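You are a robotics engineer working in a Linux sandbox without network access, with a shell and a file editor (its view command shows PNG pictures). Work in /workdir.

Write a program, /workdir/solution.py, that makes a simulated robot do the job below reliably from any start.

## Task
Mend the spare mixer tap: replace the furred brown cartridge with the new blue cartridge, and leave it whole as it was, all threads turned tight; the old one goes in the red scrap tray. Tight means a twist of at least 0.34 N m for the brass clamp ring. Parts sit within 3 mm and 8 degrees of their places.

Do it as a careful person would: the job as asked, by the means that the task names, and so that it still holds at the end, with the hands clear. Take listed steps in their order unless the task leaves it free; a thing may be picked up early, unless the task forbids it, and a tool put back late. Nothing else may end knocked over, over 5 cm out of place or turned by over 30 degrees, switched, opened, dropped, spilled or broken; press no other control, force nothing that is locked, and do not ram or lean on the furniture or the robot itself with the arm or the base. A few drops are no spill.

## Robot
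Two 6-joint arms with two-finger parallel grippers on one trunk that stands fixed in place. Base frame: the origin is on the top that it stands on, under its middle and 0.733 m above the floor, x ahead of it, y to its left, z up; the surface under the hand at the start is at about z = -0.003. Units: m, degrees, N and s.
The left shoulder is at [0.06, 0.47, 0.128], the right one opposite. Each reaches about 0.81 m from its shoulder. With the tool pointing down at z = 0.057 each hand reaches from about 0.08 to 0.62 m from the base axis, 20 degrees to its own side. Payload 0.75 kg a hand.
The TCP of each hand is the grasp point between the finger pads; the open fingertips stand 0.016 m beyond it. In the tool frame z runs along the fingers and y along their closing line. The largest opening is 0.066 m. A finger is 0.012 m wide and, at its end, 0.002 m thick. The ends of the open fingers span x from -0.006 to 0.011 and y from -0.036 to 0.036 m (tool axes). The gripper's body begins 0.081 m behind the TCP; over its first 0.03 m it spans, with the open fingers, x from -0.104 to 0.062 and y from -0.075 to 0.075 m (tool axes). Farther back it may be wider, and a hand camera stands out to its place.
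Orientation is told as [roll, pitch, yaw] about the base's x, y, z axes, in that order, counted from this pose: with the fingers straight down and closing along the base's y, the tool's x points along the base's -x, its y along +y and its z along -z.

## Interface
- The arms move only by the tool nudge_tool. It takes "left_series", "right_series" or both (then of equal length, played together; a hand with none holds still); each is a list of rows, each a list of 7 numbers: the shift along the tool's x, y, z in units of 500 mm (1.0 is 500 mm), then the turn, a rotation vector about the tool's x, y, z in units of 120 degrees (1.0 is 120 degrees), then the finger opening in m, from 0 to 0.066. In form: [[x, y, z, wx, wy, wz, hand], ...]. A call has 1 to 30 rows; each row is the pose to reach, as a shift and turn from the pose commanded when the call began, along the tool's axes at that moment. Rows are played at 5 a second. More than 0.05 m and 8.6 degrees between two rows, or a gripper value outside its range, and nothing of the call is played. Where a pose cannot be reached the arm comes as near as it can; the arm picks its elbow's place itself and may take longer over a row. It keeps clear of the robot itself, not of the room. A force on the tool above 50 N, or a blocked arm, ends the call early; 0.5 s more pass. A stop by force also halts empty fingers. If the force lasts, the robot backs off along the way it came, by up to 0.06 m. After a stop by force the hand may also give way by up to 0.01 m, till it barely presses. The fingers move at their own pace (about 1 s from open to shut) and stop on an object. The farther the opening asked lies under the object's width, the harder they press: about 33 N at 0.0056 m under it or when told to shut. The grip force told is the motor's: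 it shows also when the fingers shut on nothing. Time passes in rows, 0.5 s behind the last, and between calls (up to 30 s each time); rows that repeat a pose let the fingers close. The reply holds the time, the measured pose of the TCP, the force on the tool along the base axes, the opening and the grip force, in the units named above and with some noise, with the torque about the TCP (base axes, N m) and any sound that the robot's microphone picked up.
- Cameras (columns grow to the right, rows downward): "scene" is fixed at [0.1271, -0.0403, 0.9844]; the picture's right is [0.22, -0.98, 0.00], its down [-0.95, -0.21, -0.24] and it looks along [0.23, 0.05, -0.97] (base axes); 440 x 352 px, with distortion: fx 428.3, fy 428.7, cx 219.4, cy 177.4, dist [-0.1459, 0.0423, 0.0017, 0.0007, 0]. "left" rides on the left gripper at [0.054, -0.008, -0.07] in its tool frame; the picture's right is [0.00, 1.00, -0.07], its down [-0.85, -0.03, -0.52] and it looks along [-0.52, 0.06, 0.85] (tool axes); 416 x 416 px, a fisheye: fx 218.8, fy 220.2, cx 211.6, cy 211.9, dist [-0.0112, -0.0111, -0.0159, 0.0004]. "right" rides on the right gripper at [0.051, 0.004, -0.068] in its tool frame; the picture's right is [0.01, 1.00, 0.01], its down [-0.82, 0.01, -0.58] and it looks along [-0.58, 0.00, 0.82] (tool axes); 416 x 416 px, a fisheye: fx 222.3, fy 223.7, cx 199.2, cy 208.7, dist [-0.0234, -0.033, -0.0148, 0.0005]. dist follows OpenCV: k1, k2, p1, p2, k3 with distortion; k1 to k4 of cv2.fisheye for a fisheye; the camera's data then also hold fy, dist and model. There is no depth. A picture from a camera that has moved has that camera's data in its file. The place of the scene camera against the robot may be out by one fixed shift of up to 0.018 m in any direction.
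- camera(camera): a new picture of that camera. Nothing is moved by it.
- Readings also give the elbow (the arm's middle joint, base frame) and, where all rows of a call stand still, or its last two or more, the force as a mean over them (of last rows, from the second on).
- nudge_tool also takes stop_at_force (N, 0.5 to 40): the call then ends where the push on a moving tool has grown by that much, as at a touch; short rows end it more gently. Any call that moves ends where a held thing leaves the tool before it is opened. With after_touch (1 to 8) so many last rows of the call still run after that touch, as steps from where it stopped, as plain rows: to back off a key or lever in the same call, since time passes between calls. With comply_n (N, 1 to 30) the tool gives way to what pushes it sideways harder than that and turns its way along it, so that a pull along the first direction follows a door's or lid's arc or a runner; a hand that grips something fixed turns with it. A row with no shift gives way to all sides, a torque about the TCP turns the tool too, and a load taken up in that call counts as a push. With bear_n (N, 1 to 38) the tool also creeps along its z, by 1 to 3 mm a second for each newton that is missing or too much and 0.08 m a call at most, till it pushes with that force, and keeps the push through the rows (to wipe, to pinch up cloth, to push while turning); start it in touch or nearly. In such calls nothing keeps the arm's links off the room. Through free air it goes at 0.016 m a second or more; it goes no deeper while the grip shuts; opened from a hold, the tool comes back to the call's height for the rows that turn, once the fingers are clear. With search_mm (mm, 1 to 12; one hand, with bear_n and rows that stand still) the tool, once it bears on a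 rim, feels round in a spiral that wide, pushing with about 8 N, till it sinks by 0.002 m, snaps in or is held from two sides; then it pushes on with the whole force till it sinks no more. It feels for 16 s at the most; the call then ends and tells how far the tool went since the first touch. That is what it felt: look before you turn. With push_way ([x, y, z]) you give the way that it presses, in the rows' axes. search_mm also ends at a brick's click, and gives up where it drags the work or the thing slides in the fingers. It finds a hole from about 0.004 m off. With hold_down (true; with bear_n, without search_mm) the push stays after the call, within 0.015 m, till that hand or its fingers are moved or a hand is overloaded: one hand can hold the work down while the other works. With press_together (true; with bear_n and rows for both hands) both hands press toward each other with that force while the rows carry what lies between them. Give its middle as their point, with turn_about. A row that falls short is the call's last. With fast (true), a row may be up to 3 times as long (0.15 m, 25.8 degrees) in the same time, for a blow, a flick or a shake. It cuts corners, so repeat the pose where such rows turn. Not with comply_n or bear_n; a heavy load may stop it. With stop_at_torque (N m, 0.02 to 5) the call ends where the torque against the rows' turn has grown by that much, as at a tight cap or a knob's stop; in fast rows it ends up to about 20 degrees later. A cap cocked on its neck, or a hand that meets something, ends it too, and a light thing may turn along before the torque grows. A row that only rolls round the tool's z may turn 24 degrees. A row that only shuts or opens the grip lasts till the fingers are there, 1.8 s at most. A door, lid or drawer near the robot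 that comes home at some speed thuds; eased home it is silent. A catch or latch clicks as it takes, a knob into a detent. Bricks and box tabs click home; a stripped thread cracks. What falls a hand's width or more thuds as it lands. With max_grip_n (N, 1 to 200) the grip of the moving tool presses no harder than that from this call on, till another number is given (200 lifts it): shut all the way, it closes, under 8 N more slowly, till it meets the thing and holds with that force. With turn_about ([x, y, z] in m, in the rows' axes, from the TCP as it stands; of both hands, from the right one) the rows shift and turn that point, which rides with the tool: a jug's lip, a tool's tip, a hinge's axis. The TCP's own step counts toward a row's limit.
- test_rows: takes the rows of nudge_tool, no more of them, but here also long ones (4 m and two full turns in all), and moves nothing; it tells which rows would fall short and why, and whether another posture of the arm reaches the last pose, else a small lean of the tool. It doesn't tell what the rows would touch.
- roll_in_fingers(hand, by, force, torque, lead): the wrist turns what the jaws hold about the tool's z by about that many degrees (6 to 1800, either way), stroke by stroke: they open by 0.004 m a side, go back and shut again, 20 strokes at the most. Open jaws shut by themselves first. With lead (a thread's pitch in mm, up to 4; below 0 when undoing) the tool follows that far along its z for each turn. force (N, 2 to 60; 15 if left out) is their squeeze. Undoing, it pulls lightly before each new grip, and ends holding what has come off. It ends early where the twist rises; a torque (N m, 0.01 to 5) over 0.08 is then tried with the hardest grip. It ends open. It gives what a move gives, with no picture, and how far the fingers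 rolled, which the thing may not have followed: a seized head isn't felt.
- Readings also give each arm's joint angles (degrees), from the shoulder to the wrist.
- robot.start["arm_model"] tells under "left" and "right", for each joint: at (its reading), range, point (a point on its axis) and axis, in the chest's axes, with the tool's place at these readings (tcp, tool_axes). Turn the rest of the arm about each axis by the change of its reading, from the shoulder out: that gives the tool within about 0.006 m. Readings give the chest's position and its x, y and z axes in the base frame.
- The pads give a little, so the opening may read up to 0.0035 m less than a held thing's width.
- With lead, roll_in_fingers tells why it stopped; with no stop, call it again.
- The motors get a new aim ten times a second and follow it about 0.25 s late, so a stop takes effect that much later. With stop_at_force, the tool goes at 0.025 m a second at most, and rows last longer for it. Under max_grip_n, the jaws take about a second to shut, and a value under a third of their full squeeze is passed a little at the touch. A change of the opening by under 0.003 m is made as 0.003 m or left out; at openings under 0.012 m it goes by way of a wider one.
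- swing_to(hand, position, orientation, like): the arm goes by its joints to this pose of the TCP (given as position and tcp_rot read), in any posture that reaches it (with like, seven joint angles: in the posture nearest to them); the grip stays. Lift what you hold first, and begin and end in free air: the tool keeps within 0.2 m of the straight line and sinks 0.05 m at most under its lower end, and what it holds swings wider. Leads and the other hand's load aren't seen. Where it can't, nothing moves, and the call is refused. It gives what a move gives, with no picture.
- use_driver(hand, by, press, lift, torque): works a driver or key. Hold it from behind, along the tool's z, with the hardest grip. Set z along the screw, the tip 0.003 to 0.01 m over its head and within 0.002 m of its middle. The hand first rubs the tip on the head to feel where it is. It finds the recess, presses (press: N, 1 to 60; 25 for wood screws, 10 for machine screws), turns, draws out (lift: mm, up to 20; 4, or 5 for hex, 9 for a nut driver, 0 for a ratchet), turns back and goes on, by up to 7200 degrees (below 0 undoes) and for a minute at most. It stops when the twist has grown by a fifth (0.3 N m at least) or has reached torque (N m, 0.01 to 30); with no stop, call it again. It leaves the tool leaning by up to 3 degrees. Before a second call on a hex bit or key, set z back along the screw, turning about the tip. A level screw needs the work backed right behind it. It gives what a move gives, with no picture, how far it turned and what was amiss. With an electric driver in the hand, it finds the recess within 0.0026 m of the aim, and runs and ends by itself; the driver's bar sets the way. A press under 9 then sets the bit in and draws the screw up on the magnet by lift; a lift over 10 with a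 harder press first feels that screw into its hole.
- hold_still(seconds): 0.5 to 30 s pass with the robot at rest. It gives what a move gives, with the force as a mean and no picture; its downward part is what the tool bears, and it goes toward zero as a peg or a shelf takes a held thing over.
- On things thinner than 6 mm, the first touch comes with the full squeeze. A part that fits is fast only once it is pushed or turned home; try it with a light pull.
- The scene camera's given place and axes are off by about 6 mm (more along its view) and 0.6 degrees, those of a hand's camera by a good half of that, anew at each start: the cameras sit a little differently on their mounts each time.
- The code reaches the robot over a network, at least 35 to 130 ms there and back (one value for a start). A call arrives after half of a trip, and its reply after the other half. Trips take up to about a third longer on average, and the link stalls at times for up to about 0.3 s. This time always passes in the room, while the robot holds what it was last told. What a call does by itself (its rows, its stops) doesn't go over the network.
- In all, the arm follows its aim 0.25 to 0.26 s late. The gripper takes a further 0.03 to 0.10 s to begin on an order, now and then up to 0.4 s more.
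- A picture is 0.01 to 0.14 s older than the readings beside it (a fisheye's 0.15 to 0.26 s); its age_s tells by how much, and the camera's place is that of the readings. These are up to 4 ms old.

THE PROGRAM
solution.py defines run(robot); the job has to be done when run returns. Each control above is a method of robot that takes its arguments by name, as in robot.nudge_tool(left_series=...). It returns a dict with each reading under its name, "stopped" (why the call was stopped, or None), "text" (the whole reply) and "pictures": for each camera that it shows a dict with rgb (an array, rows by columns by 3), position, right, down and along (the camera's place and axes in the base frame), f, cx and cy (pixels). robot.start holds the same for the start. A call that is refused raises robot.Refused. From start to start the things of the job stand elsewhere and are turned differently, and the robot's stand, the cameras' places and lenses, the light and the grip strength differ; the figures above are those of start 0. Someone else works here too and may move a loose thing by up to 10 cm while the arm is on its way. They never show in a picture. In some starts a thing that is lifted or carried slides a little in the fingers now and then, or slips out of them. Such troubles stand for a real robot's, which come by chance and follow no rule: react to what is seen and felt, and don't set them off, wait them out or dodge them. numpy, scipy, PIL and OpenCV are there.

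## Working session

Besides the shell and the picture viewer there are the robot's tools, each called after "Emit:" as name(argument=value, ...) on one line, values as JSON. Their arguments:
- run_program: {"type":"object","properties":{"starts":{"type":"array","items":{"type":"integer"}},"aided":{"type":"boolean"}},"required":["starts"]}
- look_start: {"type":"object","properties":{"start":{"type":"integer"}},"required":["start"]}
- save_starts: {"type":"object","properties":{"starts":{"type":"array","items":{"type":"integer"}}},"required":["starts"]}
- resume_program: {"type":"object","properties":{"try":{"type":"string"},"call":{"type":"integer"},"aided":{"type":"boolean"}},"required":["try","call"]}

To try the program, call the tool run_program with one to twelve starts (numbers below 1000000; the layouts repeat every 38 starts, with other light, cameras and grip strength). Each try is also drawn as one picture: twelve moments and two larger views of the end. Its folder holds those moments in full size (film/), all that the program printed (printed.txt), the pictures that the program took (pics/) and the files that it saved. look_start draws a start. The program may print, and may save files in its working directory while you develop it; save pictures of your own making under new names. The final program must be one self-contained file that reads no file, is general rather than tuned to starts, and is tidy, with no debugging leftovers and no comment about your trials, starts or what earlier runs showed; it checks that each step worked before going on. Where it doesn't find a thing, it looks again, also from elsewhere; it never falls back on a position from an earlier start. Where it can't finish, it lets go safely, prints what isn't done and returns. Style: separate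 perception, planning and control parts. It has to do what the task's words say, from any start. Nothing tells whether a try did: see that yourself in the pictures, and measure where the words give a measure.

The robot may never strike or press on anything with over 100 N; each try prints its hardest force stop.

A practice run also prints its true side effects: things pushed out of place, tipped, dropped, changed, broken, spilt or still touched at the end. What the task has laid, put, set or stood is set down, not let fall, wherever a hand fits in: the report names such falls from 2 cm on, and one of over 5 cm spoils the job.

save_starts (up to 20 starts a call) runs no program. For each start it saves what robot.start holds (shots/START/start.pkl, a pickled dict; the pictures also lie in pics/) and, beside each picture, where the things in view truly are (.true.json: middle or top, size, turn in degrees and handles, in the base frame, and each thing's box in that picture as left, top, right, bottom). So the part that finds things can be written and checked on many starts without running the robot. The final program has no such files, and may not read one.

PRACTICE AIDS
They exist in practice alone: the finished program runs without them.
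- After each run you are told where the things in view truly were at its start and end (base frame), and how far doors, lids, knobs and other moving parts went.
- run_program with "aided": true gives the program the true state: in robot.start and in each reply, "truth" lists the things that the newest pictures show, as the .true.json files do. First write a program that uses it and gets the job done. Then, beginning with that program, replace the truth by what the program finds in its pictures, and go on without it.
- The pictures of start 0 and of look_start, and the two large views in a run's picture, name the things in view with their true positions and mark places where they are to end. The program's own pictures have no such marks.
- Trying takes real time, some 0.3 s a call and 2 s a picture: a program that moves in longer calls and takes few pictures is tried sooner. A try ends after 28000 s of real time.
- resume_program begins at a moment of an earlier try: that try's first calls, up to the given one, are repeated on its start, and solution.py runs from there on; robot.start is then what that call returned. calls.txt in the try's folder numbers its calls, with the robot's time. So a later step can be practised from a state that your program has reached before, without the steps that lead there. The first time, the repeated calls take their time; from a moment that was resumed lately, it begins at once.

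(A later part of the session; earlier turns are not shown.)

```bash
cd /workdir && cat src/a_model.py src/d_parts.py
```

```text
"""Replace the cartridge of a mixer tap with a two-armed robot.

The lever, the cover and the clamp ring come off and wait on the work board, the old cartridge
goes into the scrap tray, the new one is keyed into the bore, and the tap is put together again.

The arms' own readings are coarse, so each hand camera is placed against the edges of the board
and of the tap's base plate, and a held part is measured in the fingers before it is fitted.

Sections: geometry, models, perception, planning, control, job.
Lengths are in metres and angles in degrees, but for joint angles and rotation vectors (radians).
"""
import copy
import itertools
import re
from contextlib import ExitStack, contextmanager, suppress
from dataclasses import dataclass, field, replace
from functools import cached_property

import cv2
import numpy as np
from scipy import ndimage
from scipy.optimize import least_squares
from scipy.spatial import cKDTree
from scipy.spatial.transform import Rotation

MM = 0.001
UP = np.array([0.0, 0.0, 1.0])
DOWNWARD = np.diag([-1.0, 1.0, -1.0])


class Failure(Exception):
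    """A step could not be done."""


class Dropped(Failure):
    """A part has left the fingers."""


# ======================================================================================
# Geometry
# ======================================================================================

def turn(axes, degrees):
    return Rotation.from_euler(axes, degrees, degrees=True).as_matrix()


def rotvec(matrix):
    return Rotation.from_matrix(matrix).as_rotvec()


def unit(vectors):
    return vectors / (np.linalg.norm(vectors, axis=-1, keepdims=True) + 1e-12)


def wrap(degrees, period=360):
    return (degrees + period / 2) % period - period / 2


def flat_length(vectors):
    return np.linalg.norm(np.asarray(vectors)[..., :2], axis=-1)


def flat_grid(xs, ys, z=0.0):
    x, y = np.meshgrid(xs, ys, indexing="ij")
    return np.stack([x, y, np.full_like(x, z)], -1)


def by_merit(options):
    """The things in a list of (merit, thing) pairs, the best first."""
    return [thing for _, thing in sorted(options, key=lambda option: -option[0])]


def spaced(places, gap):
    """The places that lie farther than a gap from all that are listed before them."""
    return [place for k, place in enumerate(places) if all(flat_length(place - other) > gap for other in places[:k])]


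def clearance(things):
    """A function that tells how far some points keep from these, up to a distance that is enough."""
    tree = cKDTree(things)
    return lambda points, enough: min(enough, tree.query(points, distance_upper_bound=enough)[0].min())


class Pose:
    """A rigid placement with axes R and origin p; calling it maps points out of its frame."""

    def __init__(self, R=np.eye(3), p=(0, 0, 0)):
        self.R = np.array(R, float)
        self.p = np.array(p, float)

    def __call__(self, points):
        return np.asarray(points, float) @ self.R.T + self.p

    def __matmul__(self, other):
        return Pose(self.R @ other.R, self(other.p))

    def moved(self, shift=(0, 0, 0), rotation=(0, 0, 0)):
        return Pose(Rotation.from_rotvec(rotation).as_matrix() @ self.R, self.p + shift)

    def raised(self, height):
        return self.moved(height * UP)

    def gap(self, other):
        """The shift and the rotation that lead to another pose."""
        return np.r_[other.p - self.p, rotvec(other.R @ self.R.T)]

    @property
    def inverse(self):
        return Pose(self.R.T, -self.R.T @ self.p)

    @property
    def yaw(self):
        return np.degrees(np.arctan2(-self.R[0, 1], self.R[1, 1]))

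    @property
    def tilt(self):
        return np.degrees(np.arccos(np.clip(self.R[2, 2], -1, 1)))


def upright(position, yaw):
    return Pose(turn("z", yaw), position)


class Arm:
    """An arm's kinematics, with the joint offsets and the shift that pictures have shown."""
    JOINTS = [0, 1, 3, 4, 5, 6]
    SHOULDER, ELBOW, WRIST, ROLL = 1, 2, 4, 5

    def __init__(self, start, side):
        model = start["arm_model"][side]
        chest = Pose(np.array(start["chest axes"]).T, start["chest position"])
        self.home = np.radians(model["at"])[self.JOINTS]
        self.limits = np.radians(model["range"])[self.JOINTS].T
        self.points = chest(model["point"])[self.JOINTS]
        self.axes = unit(np.array(model["axis"])[self.JOINTS] @ chest.R.T)
        self.tool = Pose(Rotation.from_matrix(chest.R @ np.array(model["tool_axes"]).T).as_matrix(),
                         chest(model["tcp"]))
        self.errors = np.zeros(9)

    def chain(self, joints):
        """The tool's pose as the robot reads it, and its Jacobian."""
        link, axes, points = Pose(), [], []
        rotations = Rotation.from_rotvec(self.axes * (joints - self.home)[:, None]).as_matrix()
        for rotation, axis, point in zip(rotations, self.axes, self.points):
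            axes.append(link.R @ axis)
            points.append(link(point))
            link = link @ Pose(rotation, point - rotation @ point)
        tool = link @ self.tool
        return tool, np.hstack([np.cross(axes, tool.p - points), axes]).T

    def solve(self, pose, joints):
        """The joints at which the robot reads this pose, or None."""
        for _ in range(40):
            tool, jacobian = self.chain(joints)
            gap = tool.gap(pose)
            if np.abs(gap).max() < 1e-6:
                return joints if np.all(joints == np.clip(joints, *self.limits)) else None
            step = np.linalg.solve(jacobian.T @ jacobian + 1e-6 * np.eye(6), jacobian.T @ gap)
            joints = wrap(joints + step * min(1, 0.3 / np.abs(step).max()), 2 * np.pi)
        return None

    def true_pose(self, joints):
        return self.chain(joints + self.errors[:6])[0].moved(self.errors[6:])

    def joints_for(self, pose):
        """The joints at which the tool truly has this pose, with elbow and wrist bent the usual way, or None."""
        for roll in (0, 110, -110):
            joints = self.solve(pose.moved(-self.errors[6:]), np.radians([40, 20, 70, 0, 80, roll]))
            if joints is not None and min(joints[self.ELBOW], joints[self.WRIST]) > 0:
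                return joints - self.errors[:6]
        return None

    def brought_to(self, joints, position):
        """Joints near these, and within their limits, that put the tool at a position with the least turning."""
        goal, weights = Pose(self.true_pose(joints).R, position), np.repeat([50, 1], 3)
        low, high = self.limits + np.radians([[4], [-4]])
        return least_squares(lambda x: np.r_[weights * self.true_pose(x).gap(goal), 0.15 * (x - joints)],
                             np.clip(joints, low, high), bounds=(low, high), xtol=1e-4).x

    def hinged(self, joints, goal, point):
        """Joints with the same elbow bend that bring a point of the tool to its place at the goal.

        The tool takes the goal's axes too, but for a tilt about the shoulder's axis.
        """
        for _ in range(5):
            tool, jacobian = self.chain(joints + self.errors[:6])
            jacobian[:3] += np.cross(jacobian[3:].T, tool.R @ point).T
            jacobian[:, self.ELBOW] = np.r_[0, 0, 0, jacobian[3:, self.SHOULDER]]
            step = np.linalg.solve(jacobian, np.r_[goal(point) - tool(point) - self.errors[6:], tool.gap(goal)[3:]])
            step[self.ELBOW] = 0
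            joints = joints + step
        return joints

    def learn(self, joints, pose):
        """Make the least change of the errors that explains a pose seen at these joints."""
        doubt = np.r_[np.radians([0.3, 0.4, 0.6, 0.6, 0.6, 0.6]), [2 * MM] * 3]
        slopes = np.hstack([self.chain(joints + self.errors[:6])[1], np.eye(6, 3)])
        for _ in range(2):
            self.errors = self.errors + doubt * (np.linalg.pinv(slopes * doubt) @ self.true_pose(joints).gap(pose))

    def bearing(self, point):
        """Level distance and direction of a point from the shoulder."""
        x, y, _ = point - self.points[self.SHOULDER]
        return np.hypot(x, y), np.degrees(np.arctan2(y, x))


# ======================================================================================
# Models: convex pieces at nominal size, listed from the bottom up
# ======================================================================================

def lathe(*profile, at=(0, 0)):
    """A solid of revolution from (radius, height) pairs in mm."""
    a = np.linspace(0, 2 * np.pi, 48, endpoint=False)
    return MM * np.vstack([np.stack([at[0] + r * np.cos(a), at[1] + r * np.sin(a), 0 * a + z], 1)
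                           for r, z in profile])


def block(xs, ys, zs):
    """All combinations of the given coordinates in mm."""
    return MM * np.array(list(itertools.product(xs, ys, zs)), float)


def cloud(pieces, count):
    """Points spread over convex pieces."""
    chance = np.random.default_rng(0)
    ends = np.concatenate([chance.choice(piece, (count, 2)) for piece in pieces])
    return ends[:, 0] + chance.beta(0.5, 0.5, (len(ends), 1)) * (ends[:, 1] - ends[:, 0])


@dataclass(eq=False)
class Part:
    """A part of the tap. Its origin is the middle of its underside."""
    name: str
    pieces: list
    radius: float
    height: float
    seat: float        # height of the underside above the board, fitted
    entry: float       # the same where the last tight fit begins
    inside: float      # the same below which it has surely gone in
    tips: float        # fingertips above the underside in a grasp
    top: list          # flat features that show from above
    underside: list    # the same from below


STEM = [lathe((10.4, 33), (10.4, 46)), block((-4.4, 4.4), (-4.4, 4.4), (46, 66.7))]
LEVER_ARM = np.vstack([block([-15], (-8.3, 8.3), (23, 26.7)), block([-83.1], (-8.8, 8.8), (26, 30.2))])

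OLD = Part("old cartridge", [lathe((14.9, 0), (14.9, 33))] + STEM, 15 * MM, 67 * MM,
           seat=70 * MM, entry=90 * MM, inside=85.5 * MM, tips=24 * MM,
           top=[block((-4.4, 4.4), (-4.4, 4.4), [66.7])], underside=[])
NEW = replace(OLD, name="new cartridge", tips=20 * MM)
SUNK = replace(OLD, name="cartridge in the bore", pieces=[lathe((14.9, 33))] + STEM, tips=25 * MM)
COLLAR = replace(SUNK, name="cartridge's collar", radius=10.4 * MM, tips=36 * MM)
RING = Part("clamp ring", [lathe((23.2, 0), (23.2, 21)), lathe((22.3, 22.8))], 23.5 * MM, 23 * MM,
            seat=84 * MM, entry=102 * MM, inside=92 * MM, tips=3 * MM,
            top=[lathe((11, 22.8))], underside=[lathe((19.5, 0))])
COVER = Part("cover", [lathe((27, 0), (27, 27), (25.8, 31), (22, 33.5), (14, 35.5))], 27 * MM, 35.5 * MM,
             seat=78 * MM, entry=107 * MM, inside=84 * MM, tips=5 * MM,
             top=[lathe((12, 35.5))], underside=[lathe((25, 0))])
LEVER = Part("lever", [lathe((20.8, 0), (20.7, 14), (17.6, 26.3)), LEVER_ARM, lathe((17.6, 26.3))],
             21 * MM, 31.5 * MM, seat=120 * MM, entry=137 * MM, inside=126 * MM, tips=3 * MM,
             top=[lathe((2, 26.9), at=(-7, y)) for y in (-3.9, 3.9)], underside=[block((-5, 5), (-5, 5), [0])])
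PARTS = [OLD, NEW, RING, COVER, LEVER]

PLATE_SIDES = MM * np.array([54.9, 80, 94.2, 80])     # from the tap's axis along +x, +y, -x, -y
PLATE_TOP = 9.6 * MM
PLATE = block(np.linspace(-95, 55, 5), np.linspace(-80, 80, 5), (0, 10))
TAP_BODY = [lathe((31, 10), (27, 14), (27, 78), (20, 90)), block((-116, -60, 0), (-15, 15), (30, 57))]
SIDE_NORMALS = np.array([[1.0, 0, 0], [0, 1, 0], [-1, 0, 0], [0, -1, 0]])

TRUNK_ROOM = 0.14
BOARD_THICKNESS = 9 * MM
TRAY_FLOOR = 4 * MM
TRAY_RIM = 22 * MM
RING_TRAVEL = 5 * MM
KEY_HEIGHT = 4 * MM      # a bar in the bore that fits a slot along y in the cartridge's underside

FINGERTIPS = block((0, 10), [0], [16])
PAD_MIDDLE = np.array([2, 0, 8]) * MM
LOWEST_PADS = 9 * MM     # above a part's underside
GRIPPER_BODY = [block((-30, 30), (-75, 75), (-81, -111)), block((40, 66), (-20, 20), (-62, -111)),
                block((-104, 0), (-25, 25), (-81, -130))]
FULL_OPENING = 66 * MM
# A finger's silhouette lines in the tool frame, y outward from its pad: start, end, inward, samples.
FINGER_LINES = [((10.3, 2.7, 14.2), (16.36, 15.8, -16), (-1, 0, -0.3), 24),
                ((8.0, 0.02, 16.1), (2.2, -0.09, 15.85), (0, 0, -1), 8),
                ((-0.37, 0.11, 14.2), (-11.32, 3.2, -16), (1, 0, 0), 24)]
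# A finger's cross-sections: z, half width, thickness.
FINGER_SECTIONS = [(18, 11, 3), (-10, 16, 14), (-35, 20, 26), (-50, 26, 40), (-80, 30, 50)]


def finger_pieces(opening):
    half = opening / 2 / MM
    return [np.vstack([block((-x, 0, x), (side * half, side * (half + y)), [z]) for z, x, y in pair])
            for side in (-1, 1) for pair in zip(FINGER_SECTIONS, FINGER_SECTIONS[1:])]


# ======================================================================================
# Perception: loose and held parts
# ======================================================================================

FAINTLY_SEEN, JUST_SEEN, CLEARLY_SEEN = 0.2, 0.3, 0.42      # shares of a part's outline
TAP_CLUTTER = 0.08      # the share that any outline gains from the tap's own edges
GLOSS = 0.3             # the weight of a wall's highlights against the outline
SEARCH_GRID = flat_grid(np.arange(0.04, 0.62, 2.5 * MM), np.arange(-0.55, 0.55, 2.5 * MM), 12 * MM)


def visible_lines(view, points, ahead, hidden):
    """The visible points of lines that run on towards `ahead`, and their normals as View.edges gives them."""
    pixels = view.project(points)
    doubled = -(unit(view.project(ahead) - pixels) @ [1, 1j]) ** 2
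    visible = sample(~hidden, pixels[None])[0] > 0.99
    return points[visible], np.stack([doubled.real, doubled.imag], 1)[visible]


def outline(view, part, scale, pose):
    """The visible points of a part's outline, and their normals."""
    camera = pose.inverse(view.pose.p)
    pieces, marks = (part.pieces, part.top) if camera[2] > 0 else (part.pieces[::-1], part.underside)
    shapes = [pose(shape * scale) for shape in pieces + marks]
    spacing = np.clip(0.25 / np.linalg.norm(camera), 1.2, 3)
    lines = []
    for k, shape in enumerate(shapes):
        pixels = view.project(shape)
        corners = cv2.convexHull(pixels.astype(np.float32), returnPoints=False)[:, 0]
        corners = np.r_[corners, corners[0]]
        run = np.r_[0, np.cumsum(flat_length(np.diff(pixels[corners], axis=0)))]
        here, ahead = (np.stack([np.interp(np.arange(0, run[-1] - 0.5, spacing) + step, run, values)
                                 for values in shape[corners].T], 1) for step in (0, 0.5))
        lines.append(visible_lines(view, here, ahead, view.hidden | view.cover(shapes[k + 1:len(pieces)], 0)))
    return tuple(map(np.vstack, zip(*lines)))


def streaks(view, part, scale, pose):
    """The same for the side of a part's round wall that faces the camera, where highlights run along its axis."""
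    wall = lathe(*[(part.radius / MM, z) for z in (3, 7, 11, 15, 19)]) * scale
    facing = (unit(wall * [1, 1, 0]) * unit(pose.inverse(view.pose.p) - wall)).sum(1)
    wall = wall[facing >= min(0.7, facing.max())]
    return visible_lines(view, pose(wall), pose(wall + MM * UP), view.hidden)


def agreement(edges, pixels, normals):
    """The share of an outline, given along the last axis, that lies on edges that run its way."""
    return (sample(edges, pixels) * normals).sum((-1, -2)) / max(len(normals), 60) if len(normals) else 0


def evolve(score, spread, size=80, rounds=30):
    """Differential evolution: the change with the highest score, sought about this widely."""
    chance = np.random.default_rng(0)
    crowd = chance.normal(size=(15 * size, len(spread))) * spread * chance.uniform(0.2, 1.3, (15 * size, 1))
    scores = score(crowd)
    crowd, scores = crowd[np.argsort(scores)[-size:]], np.sort(scores)[-size:]
    for _ in range(rounds):
        leaders = crowd[chance.choice(np.argsort(scores)[-size // 5:], size)]
        steps = leaders - crowd + chance.permutation(crowd) - chance.permutation(crowd)
        trials = crowd + chance.uniform(0.1, 0.9, (size, 1)) * steps
        results = score(trials)
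        crowd[results > scores] = trials[results > scores]
        scores = np.maximum(scores, results)
    return crowd[np.argmax(scores)]


def fit_outline(views, part, scale, pose, doubt, frame=None):
    """Move a part's pose to where its outline shows; returns it with the share of outline seen.

    The doubt gives the likely shifts (mm) and turns (degrees) along and about the axes of `frame`.
    """
    frame = frame or pose
    doubt = np.r_[MM * np.array(doubt[:3]), np.radians(doubt[3:])] + 1e-9
    total = np.zeros(6)
    for blur, share in ((1.2, 1), (0.1, 0.3)):
        sights = [(view, cv2.GaussianBlur(view.edges, (0, 0), blur), *outline(view, part, scale, pose))
                  for view in views]

        def seen(changes):
            turns, shares = Rotation.from_rotvec(-changes[:, 3:]).as_matrix(), np.zeros(len(changes))
            for view, edges, points, normals in sights:
                pixels = view.project(frame.inverse(points) @ turns + changes[:, None, :3], frame.inverse @ view.pose)
                shares += agreement(edges, pixels, normals) / len(views)
            return shares

        change = evolve(lambda x: seen(x) - 0.004 * (((total + x) / doubt) ** 2).sum(1), share * doubt)
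        total += change
        pose = frame @ Pose().moved(change[:3], change[3:]) @ frame.inverse @ pose
    return pose, seen(change[None])[0]


def blobs(mask, least):
    labels, count = ndimage.label(mask)
    return [blob for blob in (labels == k for k in range(1, count + 1)) if blob.sum() >= least]


def board_grid(scene, beyond, cell):
    ahead, left, behind, right = scene.board_sides + beyond
    return scene.board(flat_grid(np.arange(-behind, ahead, cell), np.arange(-right, left, cell)))


def best_fit(fits, least=JUST_SEEN):
    """The best of some (pose, share) pairs; the pose is None if too little of it was seen."""
    pose, share = max(fits, key=lambda fit: fit[1], default=(None, 0))
    return pose if share >= least else None, share


def refit(scene, view, part, pose, spread=2.5):
    """A loose part's pose within about this many millimetres of a guess, and the share seen."""
    pose = scene.at_rest(part, pose)
    if pose.tilt > 1:
        doubt = (spread, spread, spread, 3, 3, spread * (part is LEVER))
    else:
        doubt = (spread, spread, 1.5, 0.5, 0.5, spread * {NEW: 5, OLD: 5, LEVER: 2}.get(part, 0))
    return fit_outline([view], part, scene.scale, pose, doubt)


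def find_new_cartridge(scene, view):
    """The pose of the blue cartridge if it stands in view, else None."""
    points = board_grid(scene, 40 * MM, 2 * MM)
    blue = sample(view.blue & ~view.hidden, view.project(points + 16 * MM * UP)) > 0.5
    guesses = [refit(scene, view, NEW, upright(points[blob].mean(0), 0), 5)[0]
               for blob in blobs(ndimage.binary_fill_holes(ndimage.binary_closing(blue)), 50)]
    return best_fit(refit(scene, view, NEW, guess, 1.5) for guess in guesses)[0]


def unexplained_edges(scene, view):
    """A view's edges, with those on the known things played down."""
    lines = list(scene.edges()[0].reshape(-1, 4, 3))
    known = view.cover(scene.tap_pieces() + scene.loose_pieces() + scene.tray_pieces()[1:] + lines, 2)
    return view.edges * np.float32(1 - 0.5 * known)[..., None]


def find_fallen(scene, views, part, place):
    """The pose of a part whose bulk is near a place, lying flat on any side or propped up, and the share seen."""
    views = [copy.copy(view) for view in views]
    for view in views:
        view.edges = unexplained_edges(scene, view)
    fields = [cv2.GaussianBlur(view.edges, (0, 0), 1.5) for view in views]
    span = np.arange(-21, 22, 3) * MM

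    def gloss(pose):
        lines = [(view, *streaks(view, part, scene.scale, pose)) for view in views]
        return GLOSS * np.mean([agreement(view.edges, view.project(points[None]), normals)
                                for view, points, normals in lines if len(points)] or 0)

    def scan(tilt, yaw):
        pose = Pose(turn("xz", [tilt, yaw]))
        shifts = flat_grid(span, span).reshape(-1, 1, 3) + place - scene.bulk(part, pose)
        bodies = scene.body(part, pose)[::3] + shifts
        shifts[:, 0, 2] += (scene.ground(bodies) - bodies[..., 2]).max(1)
        shares = np.zeros(len(shifts))
        for view, edges in zip(views, fields):
            points, normals = outline(view, part, scene.scale, pose.moved(shifts.mean((0, 1))))
            shares += agreement(edges, view.project(points[::2] + shifts - shifts.mean(0)), normals[::2]) / len(views)
        pose = pose.moved(shifts[shares.argmax(), 0])
        return shares.max() + gloss(pose) / 2, pose

    fits, room = [], scene.obstacles(part)
    for flat, rock, odds in ((True, 2, 1), (False, 10, 0.88)):
        tilts = [tilt for tilt in np.arange(0, {LEVER: 360, RING: 181, COVER: 181}.get(part, 136), 22.5)
                 if (tilt % 90 == 0) == flat]
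        guesses = [scan(tilt, yaw) for tilt in tilts
                   for yaw in range(0, 360, 12 if tilt % 180 or part is LEVER else 360)]
        for pose in by_merit(guesses)[:6]:
            for shift in (3, 1.5):
                pose, share = fit_outline(views, part, scene.scale, pose, (shift, shift, shift, rock, rock, 8),
                                          Pose(p=scene.body(part, pose).mean(0)))
            body = scene.body(part, pose)
            if flat or np.ptp(scene.ground(body)) > 0 or room(body, 1) < 8 * MM:
                fits.append((pose, (share + gloss(pose)) * odds * (1 if scene.board_margin(place) > -60 * MM else 0.8)))
    return best_fit(fits, FAINTLY_SEEN)


def find_on_tap(scene, views, part):
    """The pose of a part that has fallen back onto the tap, and the share seen."""
    shape = SUNK if part in (OLD, NEW) else part
    turns = {SUNK: (5, 5, 25), LEVER: (5, 10, 10)}.get(shape, (8, 8, 0))
    fits = []
    for height in np.linspace(part.seat, part.entry, 4):
        pose = fit_outline(views, shape, scene.scale, scene.on_axis(height), (2, 2, 4, *turns))[0]
        fits.append(fit_outline(views, shape, scene.scale, pose, (1.5, 1.5, 2, *np.divide(turns, 2))))
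    lowest = scene.on_axis(part.seat - 3 * MM).p[2]
    return best_fit([(pose, share - TAP_CLUTTER) for pose, share in fits if pose.p[2] > lowest], FAINTLY_SEEN)


def likeliest(scene, fits):
    """From (part, pose, share) fits, the best pose of each part, with no two parts at one place."""
    poses = {}
    for part, pose in by_merit((share, (part, pose)) for part, pose, share in fits if pose):
        if all(np.linalg.norm(scene.bulk(part, pose) - scene.bulk(*other)) > 25 * MM for other in poses.items()):
            poses.setdefault(part, pose)
    return poses


def ground_map(scene, view):
    """A view spread over the search grid: its tints and how unlike the board they are; NaN where it is blocked."""
    points = SEARCH_GRID + scene.level * UP
    known = view.hidden | view.cover(scene.tap_pieces() + scene.loose_pieces(), 3)
    layers = np.dstack([view.tint, view.off_board * ~ndimage.binary_dilation(view.red, iterations=3)])
    layers = sample(layers, view.project(points))
    layers[(sample(~known, view.project(points)) < 0.99) | (flat_length(points - view.pose.p) > 0.25)] = np.nan
    return layers


def novelty(before, after):
    """From two maps taken at one lookout: 1 where a thing has come, 0 where none has, NaN where it is not known."""
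    valid = ndimage.binary_erosion(np.isfinite(before + after)[..., 0])
    old = np.nan_to_num(np.dstack([before[..., :3], np.ones(valid.shape)]))
    steady, spread = valid, [0.08, 0.1, 0.35]
    for limit in (2, 1, 1):
        expected = old @ np.linalg.lstsq(old[steady], after[steady][:, :3], rcond=None)[0]
        steady = valid & (np.linalg.norm((after[..., :3] - expected) / spread, axis=-1) < limit)
    nearest = np.clip(after[..., :3], cv2.erode(expected, None), cv2.dilate(expected, None))
    change = np.minimum(np.linalg.norm((after[..., :3] - nearest) / spread, axis=-1), after[..., 3])
    return np.where(valid, np.clip(change - 0.4, 0, 1), np.nan)


def changed_places(scene, maps, views):
    """Where things have come since the maps were made, by new views from the same lookouts; the plainest first."""
    votes = np.array([novelty(before, ground_map(scene, view)) for before, view in zip(maps, views)])
    merit = cv2.GaussianBlur((np.nansum(votes, 0) / (np.isfinite(votes).sum(0) + 0.5)) ** 2, (0, 0), 7)
    peaks = (merit == ndimage.maximum_filter(merit, 25)) & (merit > max(0.1, merit.max() / 3))
    return [place + scene.level * UP for place in by_merit(zip(merit[peaks], SEARCH_GRID[peaks]))
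            if flat_length(place) > TRUNK_ROOM]


def with_slot_known(view, scale, pose):
    """A cartridge's pose, which its square stem leaves open by a quarter turn, settled by its key slot."""
    camera = pose.inverse(view.pose.p)
    facing = pose @ Pose(turn("z", 90 * np.round(np.arctan2(camera[1], camera[0]) / (np.pi / 2))))

    def colour(angles, heights):
        points = np.vstack([block([14.9], [0], heights) @ turn("z", angle) for angle in angles])
        return sample(view.rgb, view.project(facing(points * scale))[None])[0].mean(0)

    beside, low = (-22, -17, 17, 22), (0.5, 1.5, 2.5, 3.5)
    contrast = colour(beside, (-5, -4)) - colour(beside, (6, 7))
    notch = (colour((-4, 0, 4), low) - colour(beside, low)) @ contrast / (contrast @ contrast + 1)
    return facing @ Pose(turn("z", 90 if notch > 0.15 else 0))


def find_tray(scene, view):
    """The red tray's pose and half sides, or None if it is not wholly in view."""
    cell = 3 * MM
    points = board_grid(scene, 0.1, cell)
    inside = np.all([sample(view.red & ~view.hidden, view.project(points + z * UP)) > 0.5
                     for z in (TRAY_FLOOR, TRAY_RIM)], axis=0)
    for blob in blobs(ndimage.binary_fill_holes(inside), 500):
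        middle, size, yaw = cv2.minAreaRect((points[blob][:, :2] / MM).astype(np.float32))
        if 65 < min(size) and 85 < max(size) < 140 and blob.sum() * (cell / MM) ** 2 > 0.85 * np.prod(size):
            return upright([*MM * np.array(middle), scene.level], yaw), MM * np.tile(size, 2) / 2 + 1.5 * cell
    return None


def measure_held(view, part, scale, tool, believed):
    """A held part's pose in the tool's frame, or None, with the share of its outline seen."""
    pads = tool @ Pose(p=PAD_MIDDLE)
    twist, fits = 3 if part in (OLD, NEW, LEVER) else 0, []
    for doubt in ((2.5, 0.6, 3, 0.7, 4, twist), (4, 1, 5, 4, 12, 2 * twist)):
        pose = fit_outline([view], part, scale, tool @ believed, doubt, pads)[0]
        pose, share = fit_outline([view], part, scale, pose, (1, 0.4, 1, 0.5, 2, twist / 2), pads)
        fits.append((tool.inverse @ pose, share))
        if share > JUST_SEEN:
            break
    return best_fit(fits)
```

```bash
cd /workdir && cat src/e_plan.py src/f_hand.py
```

```text
# ======================================================================================
# Planning
# ======================================================================================

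HEADROOM = 28 * MM
PUSH_LENGTH = 42 * MM
DRAWN_BACK = Pose(p=-0.14 * UP)
LEAST_ELBOW_BEND, LEAST_WRIST_BEND = np.radians([33, 15])
EASY_LEAN, MOST_LEAN = 30, 47
FIT, STAND_UP, LAY_DOWN, SHIFT = range(4)      # what a grasp on a loose part is good for


def tool_axes(yaw, lean=0):
    """Fingers down, turned by yaw, then leant about their closing line so that they point ahead."""
    return turn("z", yaw) @ turn("y", -lean) @ DOWNWARD


def grasp_pose(scene, part, position, yaw, lean=0):
    """The tool's pose for holding an upright part whose underside is at this position."""
    tool = Pose(tool_axes(yaw, lean))
    pads = tool(PAD_MIDDLE)
    height = max(LOWEST_PADS, part.tips * scene.scale + pads[2] - tool(FINGERTIPS)[:, 2].min())
    return Pose(tool.R, position + height * UP - pads)


def opening_for(scene, part):
    return min(FULL_OPENING, 2 * part.radius * scene.scale + 20 * MM)


def travel_level(scene):
    """The height above which fingertips and held parts pass over everything on the board."""
    return max(piece[:, 2].max() for piece in scene.tap_pieces()) + HEADROOM


def within_reach(arm, pose):
    joints = arm.joints_for(pose)
    return (joints is not None and joints[Arm.ELBOW] > LEAST_ELBOW_BEND and joints[Arm.WRIST] > LEAST_WRIST_BEND
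            and np.abs(arm.limits - joints).min() > np.radians(10))


def tap_grasp(scene, arm, part):
    """Yaw and lean of the tool for taking a part off the tap or fitting it."""
    direction = arm.bearing(scene.tap.p)[1]
    for lean, limit in itertools.product(range(0, MOST_LEAN, 3), (0, 15) if part is LEVER else (0, 30, 90)):
        yaw = scene.tap.yaw + np.clip(direction - scene.tap.yaw, -limit, limit)
        if within_reach(arm, grasp_pose(scene, part, scene.on_axis(part.seat).p, yaw, lean)):
            return yaw, lean
    raise Failure(f"the {part.name} is out of reach")


def gripper_points(opening):
    """Points of the gripper and of the path along which its fingertips shut."""
    path = block((0, 10), np.linspace(-0.5, 0.5, 18) * opening / MM, [14])
    return np.vstack([cloud(finger_pieces(opening) + GRIPPER_BODY, 40), *GRIPPER_BODY, path])


def safe_tilt(part):
    """The tilt from which a part that is let go surely settles upright."""
    return 8 if part.height > 2 * part.radius else 25


def suits_lever(spin, slant, purpose):
    """Whether a grasp keeps clear of the lever's arm, and has it level when the lever is laid down."""
    off_arm = abs(wrap(spin - 90, 180))
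    if purpose == LAY_DOWN and off_arm > 15:
        return False
    return abs(slant) >= 66 if off_arm < 50 else not EASY_LEAN < abs(slant) < 135


def grasp_choices(scene, arm, part, purpose):
    """The grasps that serve a purpose: the tool's spin about the part's axis, its slant against it, and a cost."""
    if purpose == FIT:
        yaw, lean = tap_grasp(scene, arm, part)
        spins = {yaw - scene.tap.yaw + change: 0.2 * abs(change) * (part is COVER)
                 for change in ([0] if part is LEVER else range(-180, 180, 15))}
        if part is NEW:
            spins = {spin: 0 for spin in range(0, 360, 15) if abs(wrap(spin, 90)) <= 15}
        return [(spin, slant, spins[spin]) for spin in spins for slant in range(lean, max(lean, EASY_LEAN) + 1, 3)]
    limit = MOST_LEAN + {STAND_UP: safe_tilt(part), LAY_DOWN: 90, SHIFT: 180}[purpose]
    return [(spin, slant, 0) for spin in range(0, 360, 15) for slant in range(-180, 180, 3)
            if abs(slant) <= limit and (part is not LEVER or suits_lever(spin, slant, purpose))]


def best_grasp(scene, arm, part, pose, purpose):
    """The roomiest and straightest grasp on a loose part, as the tool's pose in the part's frame, or None."""
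    floor = scene.body(part, pose)[:, 2].min()
    room, gripper = scene.obstacles(part, floor + 3 * MM), gripper_points(opening_for(scene, part))
    corners = np.vstack([FINGERTIPS + [0, side * opening_for(scene, part), 0] for side in (-0.5, 0.5)] + GRIPPER_BODY)
    options = []
    for spin, slant, cost in grasp_choices(scene, arm, part, purpose):
        grasp = grasp_pose(scene, part, 0, spin, slant)
        tool = pose @ grasp
        lean, cant = 180 - tool.tilt, abs(np.degrees(np.arcsin(tool.R[2, 1])))
        if lean <= MOST_LEAN and cant < 25 and tool(corners)[:, 2].min() > floor + 2 * MM:
            clear = room(tool(gripper), 18 * MM)
            off_board = max(0, -scene.board_margin(tool(corners)).min() / MM - 100)
            if clear > 3 * MM:
                cost += 0.01 * abs(tool.yaw) + 0.08 * abs(slant) + 0.12 * lean + 0.2 * cant + 0.1 * off_board
                options.append((clear / MM - cost, grasp))
    return next((grasp for grasp in by_merit(options) if within_reach(arm, pose @ grasp)), None)


def best_push(scene, arm, part, pose):
    """The tool's poses, with the fingers shut, that push a hemmed-in part farthest into the open, or None."""
    body, middle = cloud(scene.placed(part.pieces, pose), 200), scene.bulk(part, pose)
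    room, gripper = scene.obstacles(part, body[:, 2].min() + 3 * MM), gripper_points(0)
    starts = [(-7 * MM, 0), (3 * MM, 0.7 * part.radius)]      # behind the part, or on its rear shoulder
    options = []
    for heading in range(0, 360, 15):
        frame = upright(middle, heading)
        shifts = np.linspace(0, PUSH_LENGTH, 8)[:, None] * frame.R[:, 0]
        gaps = [room(body + shift, 40 * MM) for shift in shifts]
        if min(gaps) < min(gaps[0] - MM, 3 * MM) or gaps[-1] < gaps[0] + 10 * MM:
            continue
        merit = gaps[-1] + 0.3 * min(0, scene.board_margin(middle + shifts[-1]) - 50 * MM)
        rear = min(x for x, y, _ in frame.inverse(body) if abs(y) < 8 * MM)
        for (ahead, above), side, lean in itertools.product(starts, (-90, 90), range(-30, 31, 15)):
            axes = tool_axes(heading + side, lean)
            tool = Pose(axes, frame([rear + ahead, 0, 0]) - axes @ FINGERTIPS.mean(0))
            clear = min(room(tool(gripper) + shift + above * UP, 10 * MM) for shift in shifts[::3])
            if clear > 2 * MM:
                options.append((merit + clear - ahead - 0.1 * MM * abs(lean), [tool.moved(shift) for shift in shifts]))
    return next((path for path in by_merit(options) if all(within_reach(arm, tool) for tool in path[::7])), None)


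def steadying_pose(scene, arm, other_tool):
    """The tool's pose for holding the tap down by its plate with shut fingers, clear of the other tool, or None."""
    top = PLATE_TOP * scene.scale
    room, apart = scene.obstacles(None, scene.level + top + 3 * MM), clearance(other_tool(gripper_points(FULL_OPENING)))
    swept = np.vstack([gripper_points(0) - back * UP for back in (0, 40 * MM, 80 * MM)])
    spots = scene.tap(flat_grid(np.linspace(-70, 20, 4) * MM, np.array([-62, -52, 52, 62]) * MM, top)).reshape(-1, 3)
    options = []
    for spot, veer, roll in itertools.product(spots, (-55, -40, -27, 27, 40, 55), (-120, -90, -60, 60, 90, 120)):
        axes = tool_axes(arm.bearing(spot)[1] + veer, MOST_LEAN - 3) @ turn("z", roll)
        tool = Pose(axes, spot - axes @ FINGERTIPS.mean(0))
        clear = min(room(tool(swept), 18 * MM), apart(tool(swept), 30 * MM) - 12 * MM)
        if clear > 8 * MM and flat_length((tool @ DRAWN_BACK).p) > TRUNK_ROOM + 60 * MM:
            options.append((clear - 0.3 * flat_length(spot - scene.tap.p) - 0.02 * MM * abs(veer), tool))
    return next((tool for tool in by_merit(options)
                 if within_reach(arm, tool) and within_reach(arm, tool @ DRAWN_BACK)), None)


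def release_pose(scene, part, in_hand):
    """A held part's pose when it is set down at the origin: as nearly upright as the tool's lean allows."""
    spin = in_hand.inverse.yaw
    slant = np.degrees(np.arctan2(-in_hand.R[0, 2], -in_hand.R[2, 2]))
    beyond = abs(slant) - MOST_LEAN - 5
    if beyond <= safe_tilt(part):
        tilt = np.clip(abs(slant) - EASY_LEAN, 0, safe_tilt(part))
    else:
        tilt = 90 if beyond <= 90 and (part is not LEVER or abs(wrap(spin - 90, 180)) < 23) else 180
    pose = Pose(turn("zy", [-spin, np.copysign(tilt, slant)]))
    return pose.raised(-scene.body(part, pose)[:, 2].min())


def parking_place(scene, arm, part, in_hand, fitter, blocked):
    """A held part's pose at a free place on the board, from where it can go on its way to the fitter's arm."""
    room, release = scene.obstacles(part), release_pose(scene, part, in_hand)
    gripper = (release @ in_hand.inverse)(gripper_points(opening_for(scene, part)))
    body = cloud(scene.placed(part.pieces, release), 60)
    purpose = (FIT, STAND_UP, LAY_DOWN)[round(release.tilt / 90)]
    taker = fitter if purpose == FIT else arm
    options = []
    for spot in board_grid(scene, -part.radius - 12 * MM, 12 * MM).reshape(-1, 3):
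        distances = np.array([arm.bearing(spot)[0], taker.bearing(spot)[0]])
        if distances.min() < 0.24 or distances.max() > 0.62 or flat_length(spot) < 0.2 or room([spot], 1) < 35 * MM:
            continue
        merit = (0.2 * min(scene.board_margin(spot), 55 * MM) - 0.02 * flat_length(spot - scene.tap.p)
                 - 0.1 * max(0, distances.max() - 0.48) - sum(flat_length(spot - other) < 60 * MM for other in blocked))
        for yaw in range(-180, 180, 30):
            frame = upright(spot, yaw)
            clear = min(room(frame(body), 35 * MM), 2 * room(frame(gripper), 20 * MM))
            if clear > 12 * MM:
                options.append((merit + clear - 0.02 * MM * abs(yaw), frame @ release))
    places = (pose for pose in by_merit(options) if within_reach(arm, pose @ in_hand.inverse))
    places = list(itertools.islice(places, 0, 300, 5))
    if not places:
        raise Failure(f"there is no free place for the {part.name}")
    return next((pose for pose in places if best_grasp(scene, taker, part, scene.at_rest(part, pose, 45), purpose)),
                places[0])


def is_free(scene, part, place):
    return scene.obstacles(part)(cloud(scene.placed(part.pieces, place), 60), 12 * MM) >= 12 * MM


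def tray_place(scene, arm, in_hand):
    """The held part's pose on the tray's floor, with the hand pointing away from its shoulder."""
    return upright(scene.tray(TRAY_FLOOR * UP), arm.bearing(scene.tray.p)[1] - in_hand.inverse.yaw)


def viewpoint(arm, place, height, aside=0, roll=0):
    """A pose this high above a place, and as nearly over it as can be, that points the tool at it."""
    frame = upright(place, arm.bearing(place)[1])
    for back in np.arange(0, 0.3, 0.02):
        slant = np.degrees([-np.arctan2(back, height), -np.arctan2(aside, np.hypot(back, height))])
        pose = frame @ Pose(turn("YXZ", [*slant, roll]) @ DOWNWARD, [-back, aside, height])
        if within_reach(arm, pose):
            return pose
    raise Failure("a place cannot be looked at")


def lookouts(scene):
    """Places to look at so that the whole board has been seen."""
    ahead, left, behind, right = scene.board_sides - 60 * MM
    return scene.board([(x, y, 0) for y in np.linspace(left, -right, 4) for x in (ahead, -behind)])


# ======================================================================================
# Control
# ======================================================================================

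TOUCH = 4.5       # N beyond friction that count as a contact


class Hand:
    """Moves one arm and its gripper.

    The joints are springs with friction: each stands still while its command leads its reading
    by an angle within its slack. Fine moves up and down are made by the shoulder with the elbow
    at rest, so they run true, and the shoulder's lead beyond its slack gauges the force.
    """
    SLACK = np.radians([[-0.25, -0.2, -0.8, -0.2, -0.15, -0.25], [0.15, 0.2, 0.05, 0.2, 0.25, 0.25]])
    SHOULDER_SAG = np.radians([4.5, 1.0])                   # per metre of reach
    SHOULDER_STIFFNESS = 260                                # N m per radian
    SWEEP = np.array([2, 2, 1.3, 1, 1, 1])                  # how much each joint's turn fills a row
    STEERING = np.radians([0.55, 0, 0, 0.9, 0.8, 1.0])      # the most lead that steering builds up

    def __init__(self, robot, side):
        self.robot, self.side, self.arm = robot, side, Arm(robot.start, side)
        self.outward = 1 if side == "left" else -1
        self.extra_slack = np.zeros(2)
        self.held = self.in_hand = self.grip_width = self.sound = None
        self.read(robot.start)
        self.command, self.opening = self.joints, FULL_OPENING
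        self.mount = self.pose.inverse @ View(robot.start["pictures"][side]).read

    @property
    def pose(self):
        return self.arm.true_pose(self.joints)

    @property
    def part_pose(self):
        return self.pose @ self.in_hand

    @property
    def tip(self):
        """The point of the tool that is steered: a held part's underside, else the fingers' end."""
        return self.in_hand.p if self.held else FINGERTIPS.mean(0)

    @property
    def lead(self):
        return self.command - self.joints

    def height_above(self, goal):
        return self.pose(self.tip)[2] - goal(self.tip)[2]

    def slack(self, joints):
        """Each joint's lead when it turns backward (first row) and forward, which lowers the hand."""
        slack, reach = self.SLACK.copy(), self.arm.bearing(self.arm.true_pose(joints).p)[0]
        slack[:, Arm.SHOULDER] += self.extra_slack - self.SHOULDER_SAG * min(reach, 0.56)
        return slack

    # ---- Calls to the robot

    def read(self, reply):
        tool = Pose(turn("xyz", reply[f"{self.side}_tcp_rot"]) @ DOWNWARD, reply[f"{self.side}_position"])
        rounded = np.radians(reply[f"{self.side}_joint angles"])[Arm.JOINTS]
        joints = self.arm.solve(tool, rounded)
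        self.joints = rounded if joints is None else joints
        self.width = reply[f"{self.side}_gripper_width"]
        self.twist = abs(reply[f"{self.side}_ft_torque"][2])
        self.stopped = reply["stopped"]
        if self.stopped:
            self.command = self.joints
        self.sound = [self.sound, *re.findall("snap|pop", str(reply.get("heard")))][-1]
        if self.held and (self.width < self.grip_width - 4 * MM or "left the tool" in str(self.stopped)):
            part, self.held = self.held, None
            raise Dropped(f"the {part.name} slipped out of the fingers")

    def picture(self):
        self.read(self.robot.hold_still(seconds=0.5))
        view = View(self.robot.camera(camera=self.side)["pictures"][self.side])
        view.pose = self.pose @ self.mount
        view.hidden |= view.cover([self.pose(piece) for piece in finger_pieces(self.width + 2 * MM)], 0)
        return view

    def aim(self, lead):
        """Command the joints to these angles ahead of their readings."""
        self.command = self.joints + lead
        pose = self.arm.chain(self.command)[0]
        self.read(self.robot.swing_to(
            hand=self.side, position=pose.p.tolist(), like=np.insert(np.degrees(self.command), 2, 0).tolist(),
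            orientation=Rotation.from_matrix(pose.R @ DOWNWARD).as_euler("xyz", degrees=True).tolist()))

    def play(self, commands, **options):
        """Run through joint commands, five a second; tells whether that went without a stop."""
        for first in range(0, len(commands), 30):
            origin, batch = self.arm.chain(self.command)[0].inverse, commands[first:first + 30]
            steps = [origin @ self.arm.chain(joints)[0] for joints in batch]
            rows = [np.r_[step.p / 0.5, np.degrees(rotvec(step.R)) / 120, self.opening].tolist() for step in steps]
            self.command = batch[-1]
            self.read(self.robot.nudge_tool(**{f"{self.side}_series": rows}, **options))
            if self.stopped:
                return False
        return True

    # ---- Moves through free air

    def over(self, goal, height):
        """The pose from which the shoulder alone lowers the tool by this much onto the goal."""
        joints = self.arm.joints_for(goal)
        if joints is None:
            raise Failure(f"a place is out of the {self.side} arm's reach")
        return self.arm.true_pose(self.arm.hinged(joints, goal.raised(height), self.tip))

    def move(self, goal):
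        """Go to a pose along a straight line, to within some millimetres."""
        start, end = self.pose, self.arm.joints_for(goal)
        if end is None:
            raise Failure(f"a place is out of the {self.side} arm's reach")
        travel = goal.p - start.p
        count = int(max(np.linalg.norm(travel) / (25 * MM), np.degrees(np.abs(end - self.joints).sum()) / 7)) + 1
        last, lead, commands = self.joints, self.slack(self.joints).mean(0), [self.command]
        for share in np.arange(1, count + 1) / count:
            joints = self.arm.brought_to(self.joints + share * (end - self.joints), start.p + share * travel)
            backward, forward = self.slack(joints)
            moves = np.abs(joints - last) > 0.1 * (forward - backward)
            lead = np.where(moves, np.where(joints > last, forward, backward), lead)
            last = np.where(moves, joints, last)
            rows = int(np.degrees(np.abs(last + lead - commands[-1]) @ self.SWEEP) / 8.5) + 1
            commands += list(np.linspace(commands[-1], last + lead, rows + 1)[1:])
        if not self.play(commands[1:] + commands[-1:]):
            raise Failure(f"the {self.side} arm was stopped")

    # ---- Fine moves

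    def relax(self):
        self.aim(self.slack(self.joints).mean(0))

    def steered(self, error):
        """Leads that work off a joint error sideways and leave the shoulder and the elbow at ease."""
        limit = self.STEERING + np.abs(error)
        return np.where(self.STEERING > 0, np.clip(self.lead + 0.7 * error, -limit, limit),
                        self.slack(self.joints).mean(0))

    def settle(self, goal, tolerance):
        """Work the tip sideways till it is this nearly in line with its place at the goal."""
        for _ in range(15):
            error = self.arm.hinged(self.joints, goal.raised(self.height_above(goal)), self.tip) - self.joints
            if flat_length(goal(self.tip) - self.pose(self.tip)) < tolerance and np.abs(error).max() < np.radians(0.8):
                return
            self.aim(self.steered(error))

    def slide(self, goal, step, force=TOUCH, until=lambda: False):
        """Go straight up or down in steps; tells whether that ended before this force was met."""
        down = int(self.height_above(goal) > 0)
        way, excess, drift = 2 * down - 1, -np.radians(0.2), [self.extra_slack[down]] * 2
        for _ in range(90):
            left = way * self.height_above(goal)
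            if left < 0.7 * MM or until():
                return True
            advance = np.clip(left, 1.5 * MM, step)
            error = self.arm.hinged(self.joints, goal.raised(way * (left - advance)), self.tip) - self.joints
            levers = -self.arm.chain(self.joints)[1][2]
            lead = self.steered(error)
            lead[Arm.SHOULDER] = self.slack(self.joints)[down, Arm.SHOULDER] + way * excess + error[Arm.SHOULDER]
            lead[Arm.ELBOW] += way * max(excess, 0) * levers[Arm.ELBOW] / levers[Arm.SHOULDER]
            self.aim(lead)
            excess = way * (self.lead - self.slack(self.joints)[down])[Arm.SHOULDER]
            if left - way * self.height_above(goal) > 0.6 * advance and excess < np.radians(0.7):
                drift.append(np.clip(self.extra_slack[down] + way * excess, *np.radians([-0.7, 0.7])))
                excess -= way * (np.median(drift[-7:]) - self.extra_slack[down])
                self.extra_slack[down] = np.median(drift[-7:])
            elif self.stopped or self.SHOULDER_STIFFNESS * excess / max(levers[Arm.SHOULDER], 0.45) > force:
                break
        return False

    def home_in(self, goal):
        for _ in range(5):
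            if abs(self.height_above(goal)) > 1.5 * MM:
                self.slide(goal, 2 * MM)
            self.settle(goal, 0.5 * MM)
            if abs(self.height_above(goal)) < 2.5 * MM:
                return

    def press(self, force):
        self.slide(self.pose.raised(-25 * MM), 2 * MM, force)

    def snap_in(self, depth, force):
        """Push down by this depth and with this force at most; tells whether a part is heard to snap in."""
        self.slide(self.pose.raised(-max(depth, 4 * MM)), 2 * MM, force, until=lambda: self.sound == "snap")
        return self.sound == "snap"

    def roll(self, degrees, pace=20, **options):
        """Turn the wrist alone, anticlockwise from above, by `pace` degrees a row."""
        way = -np.sign(self.arm.axes[Arm.ROLL] @ self.arm.tool.R[:, 2]) * np.eye(6)[Arm.ROLL]
        angles = np.linspace(0, np.radians(degrees), max(1, int(np.ceil(abs(degrees) / pace))) + 1)[1:]
        return self.play([self.command + angle * way for angle in angles], **options)

    # ---- The fingers

    def set_fingers(self, opening):
        self.held = None
        self.relax()
        self.opening = opening
        self.play([self.command])

    def grip(self, part, scale):
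        """Shut the fingers; tells whether they stop at this part's width."""
        self.set_fingers(0.0)
        return abs(self.width + MM - 2 * part.radius * scale) < 4 * MM

    def take_over(self, part, pose):
        """From now on steer and watch the gripped part, which has this pose."""
        in_hand = self.pose.inverse @ pose
        self.held, self.in_hand, self.grip_width = part, Pose(in_hand.R, in_hand.p * [1, 0, 1]), self.width
```

```bash
cd /workdir && ls runs | tail -16; ls runs/051_start140 runs/051_start140/film; cat runs/051_start140/printed.txt; ls runs/051_start140/pics | grep png | wc -l; cat mk.sh rs.py rec.sh sec.sh
```

```text
050_start63
050_start67
050_start68
051_start136
051_start137
051_start138
051_start139
051_start140
051_start141
051_start142
051_start143
051_start144
051_start145
051_start146
051_start147
052_start137
runs/051_start140:
calls.txt
film
film.png
pics
printed.txt
solution.py

runs/051_start140/film:
00_0s.png
01_27s.png
02_69s.png
03_103s.png
04_163s.png
05_203s.png
06_287s.png
07_361s.png
08_507s.png
09_633s.png
10_839s.png
11_914s.png
Note: the lever slipped out of the fingers.
Note: the lever was not found.
Note: the lever was not found.
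Note: the lever was not found.
Stopped. Not done: take off the lever, take off the cover, undo the clamp ring, lay the clamp ring aside, put the old cartridge in the tray, put in the new cartridge, turn the new cartridge onto its key, screw on the clamp ring, put on the cover, put on the lever, see that the old cartridge is still in the tray, take the hands away.
84
#!/bin/bash
# mk.sh [d [stop-step]] : build solution.py, with the debugging wrapper if asked
cd /workdir; cat src/[a-y]_*.py > solution.py
if [ "$1" = d ]; then cat src/z_debug.py >> solution.py; [ -n "$2" ] && echo "_STOP = '$2'" >> solution.py; fi
python -c "import solution"
# rs.py RUN START 'step': append the saved state of that step to solution.py
import sys,pickle,base64,glob
f=glob.glob(f'/workdir/runs/{int(sys.argv[1]):03d}_*start{sys.argv[2]}/dbg.pkl')[0]
S=pickle.load(open(f,'rb'))['states']; n=[k for k in S if sys.argv[3] in k][0]
open('/workdir/solution.py','a').write(f"_RESUME = {base64.b64encode(pickle.dumps((n,S[n])))!r}\n"); print(f.split('/')[3],n,'call',S[n][0])
#!/bin/bash
# rec.sh RUN START [width]: the recovery lines of a debug log
grep "^==\| X \|FALLEN\|ONTAP\|changed\|PICK\|PLACE\|grip \|still.*False\|!!\|DROP\|Stopped\|SHORT\|Trace" /workdir/runs/$(printf %03d $1)_start$2/dbg.txt | sed 's/  */ /g; s/\[ /[/g' | cut -c1-${3:-170}
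#!/bin/bash
# sec.sh RUN START 'section text' [width]: print one step of a debug log
awk -v k="$3" '/^==/{on=index($0,k)>0} on' /workdir/runs/$(printf %03d $1)_start$2/dbg.txt | grep -v "^   tray None\|standing new cartridge None" | sed 's/  */ /g; s/\[ /[/g' | cut -c1-${4:-230}
```

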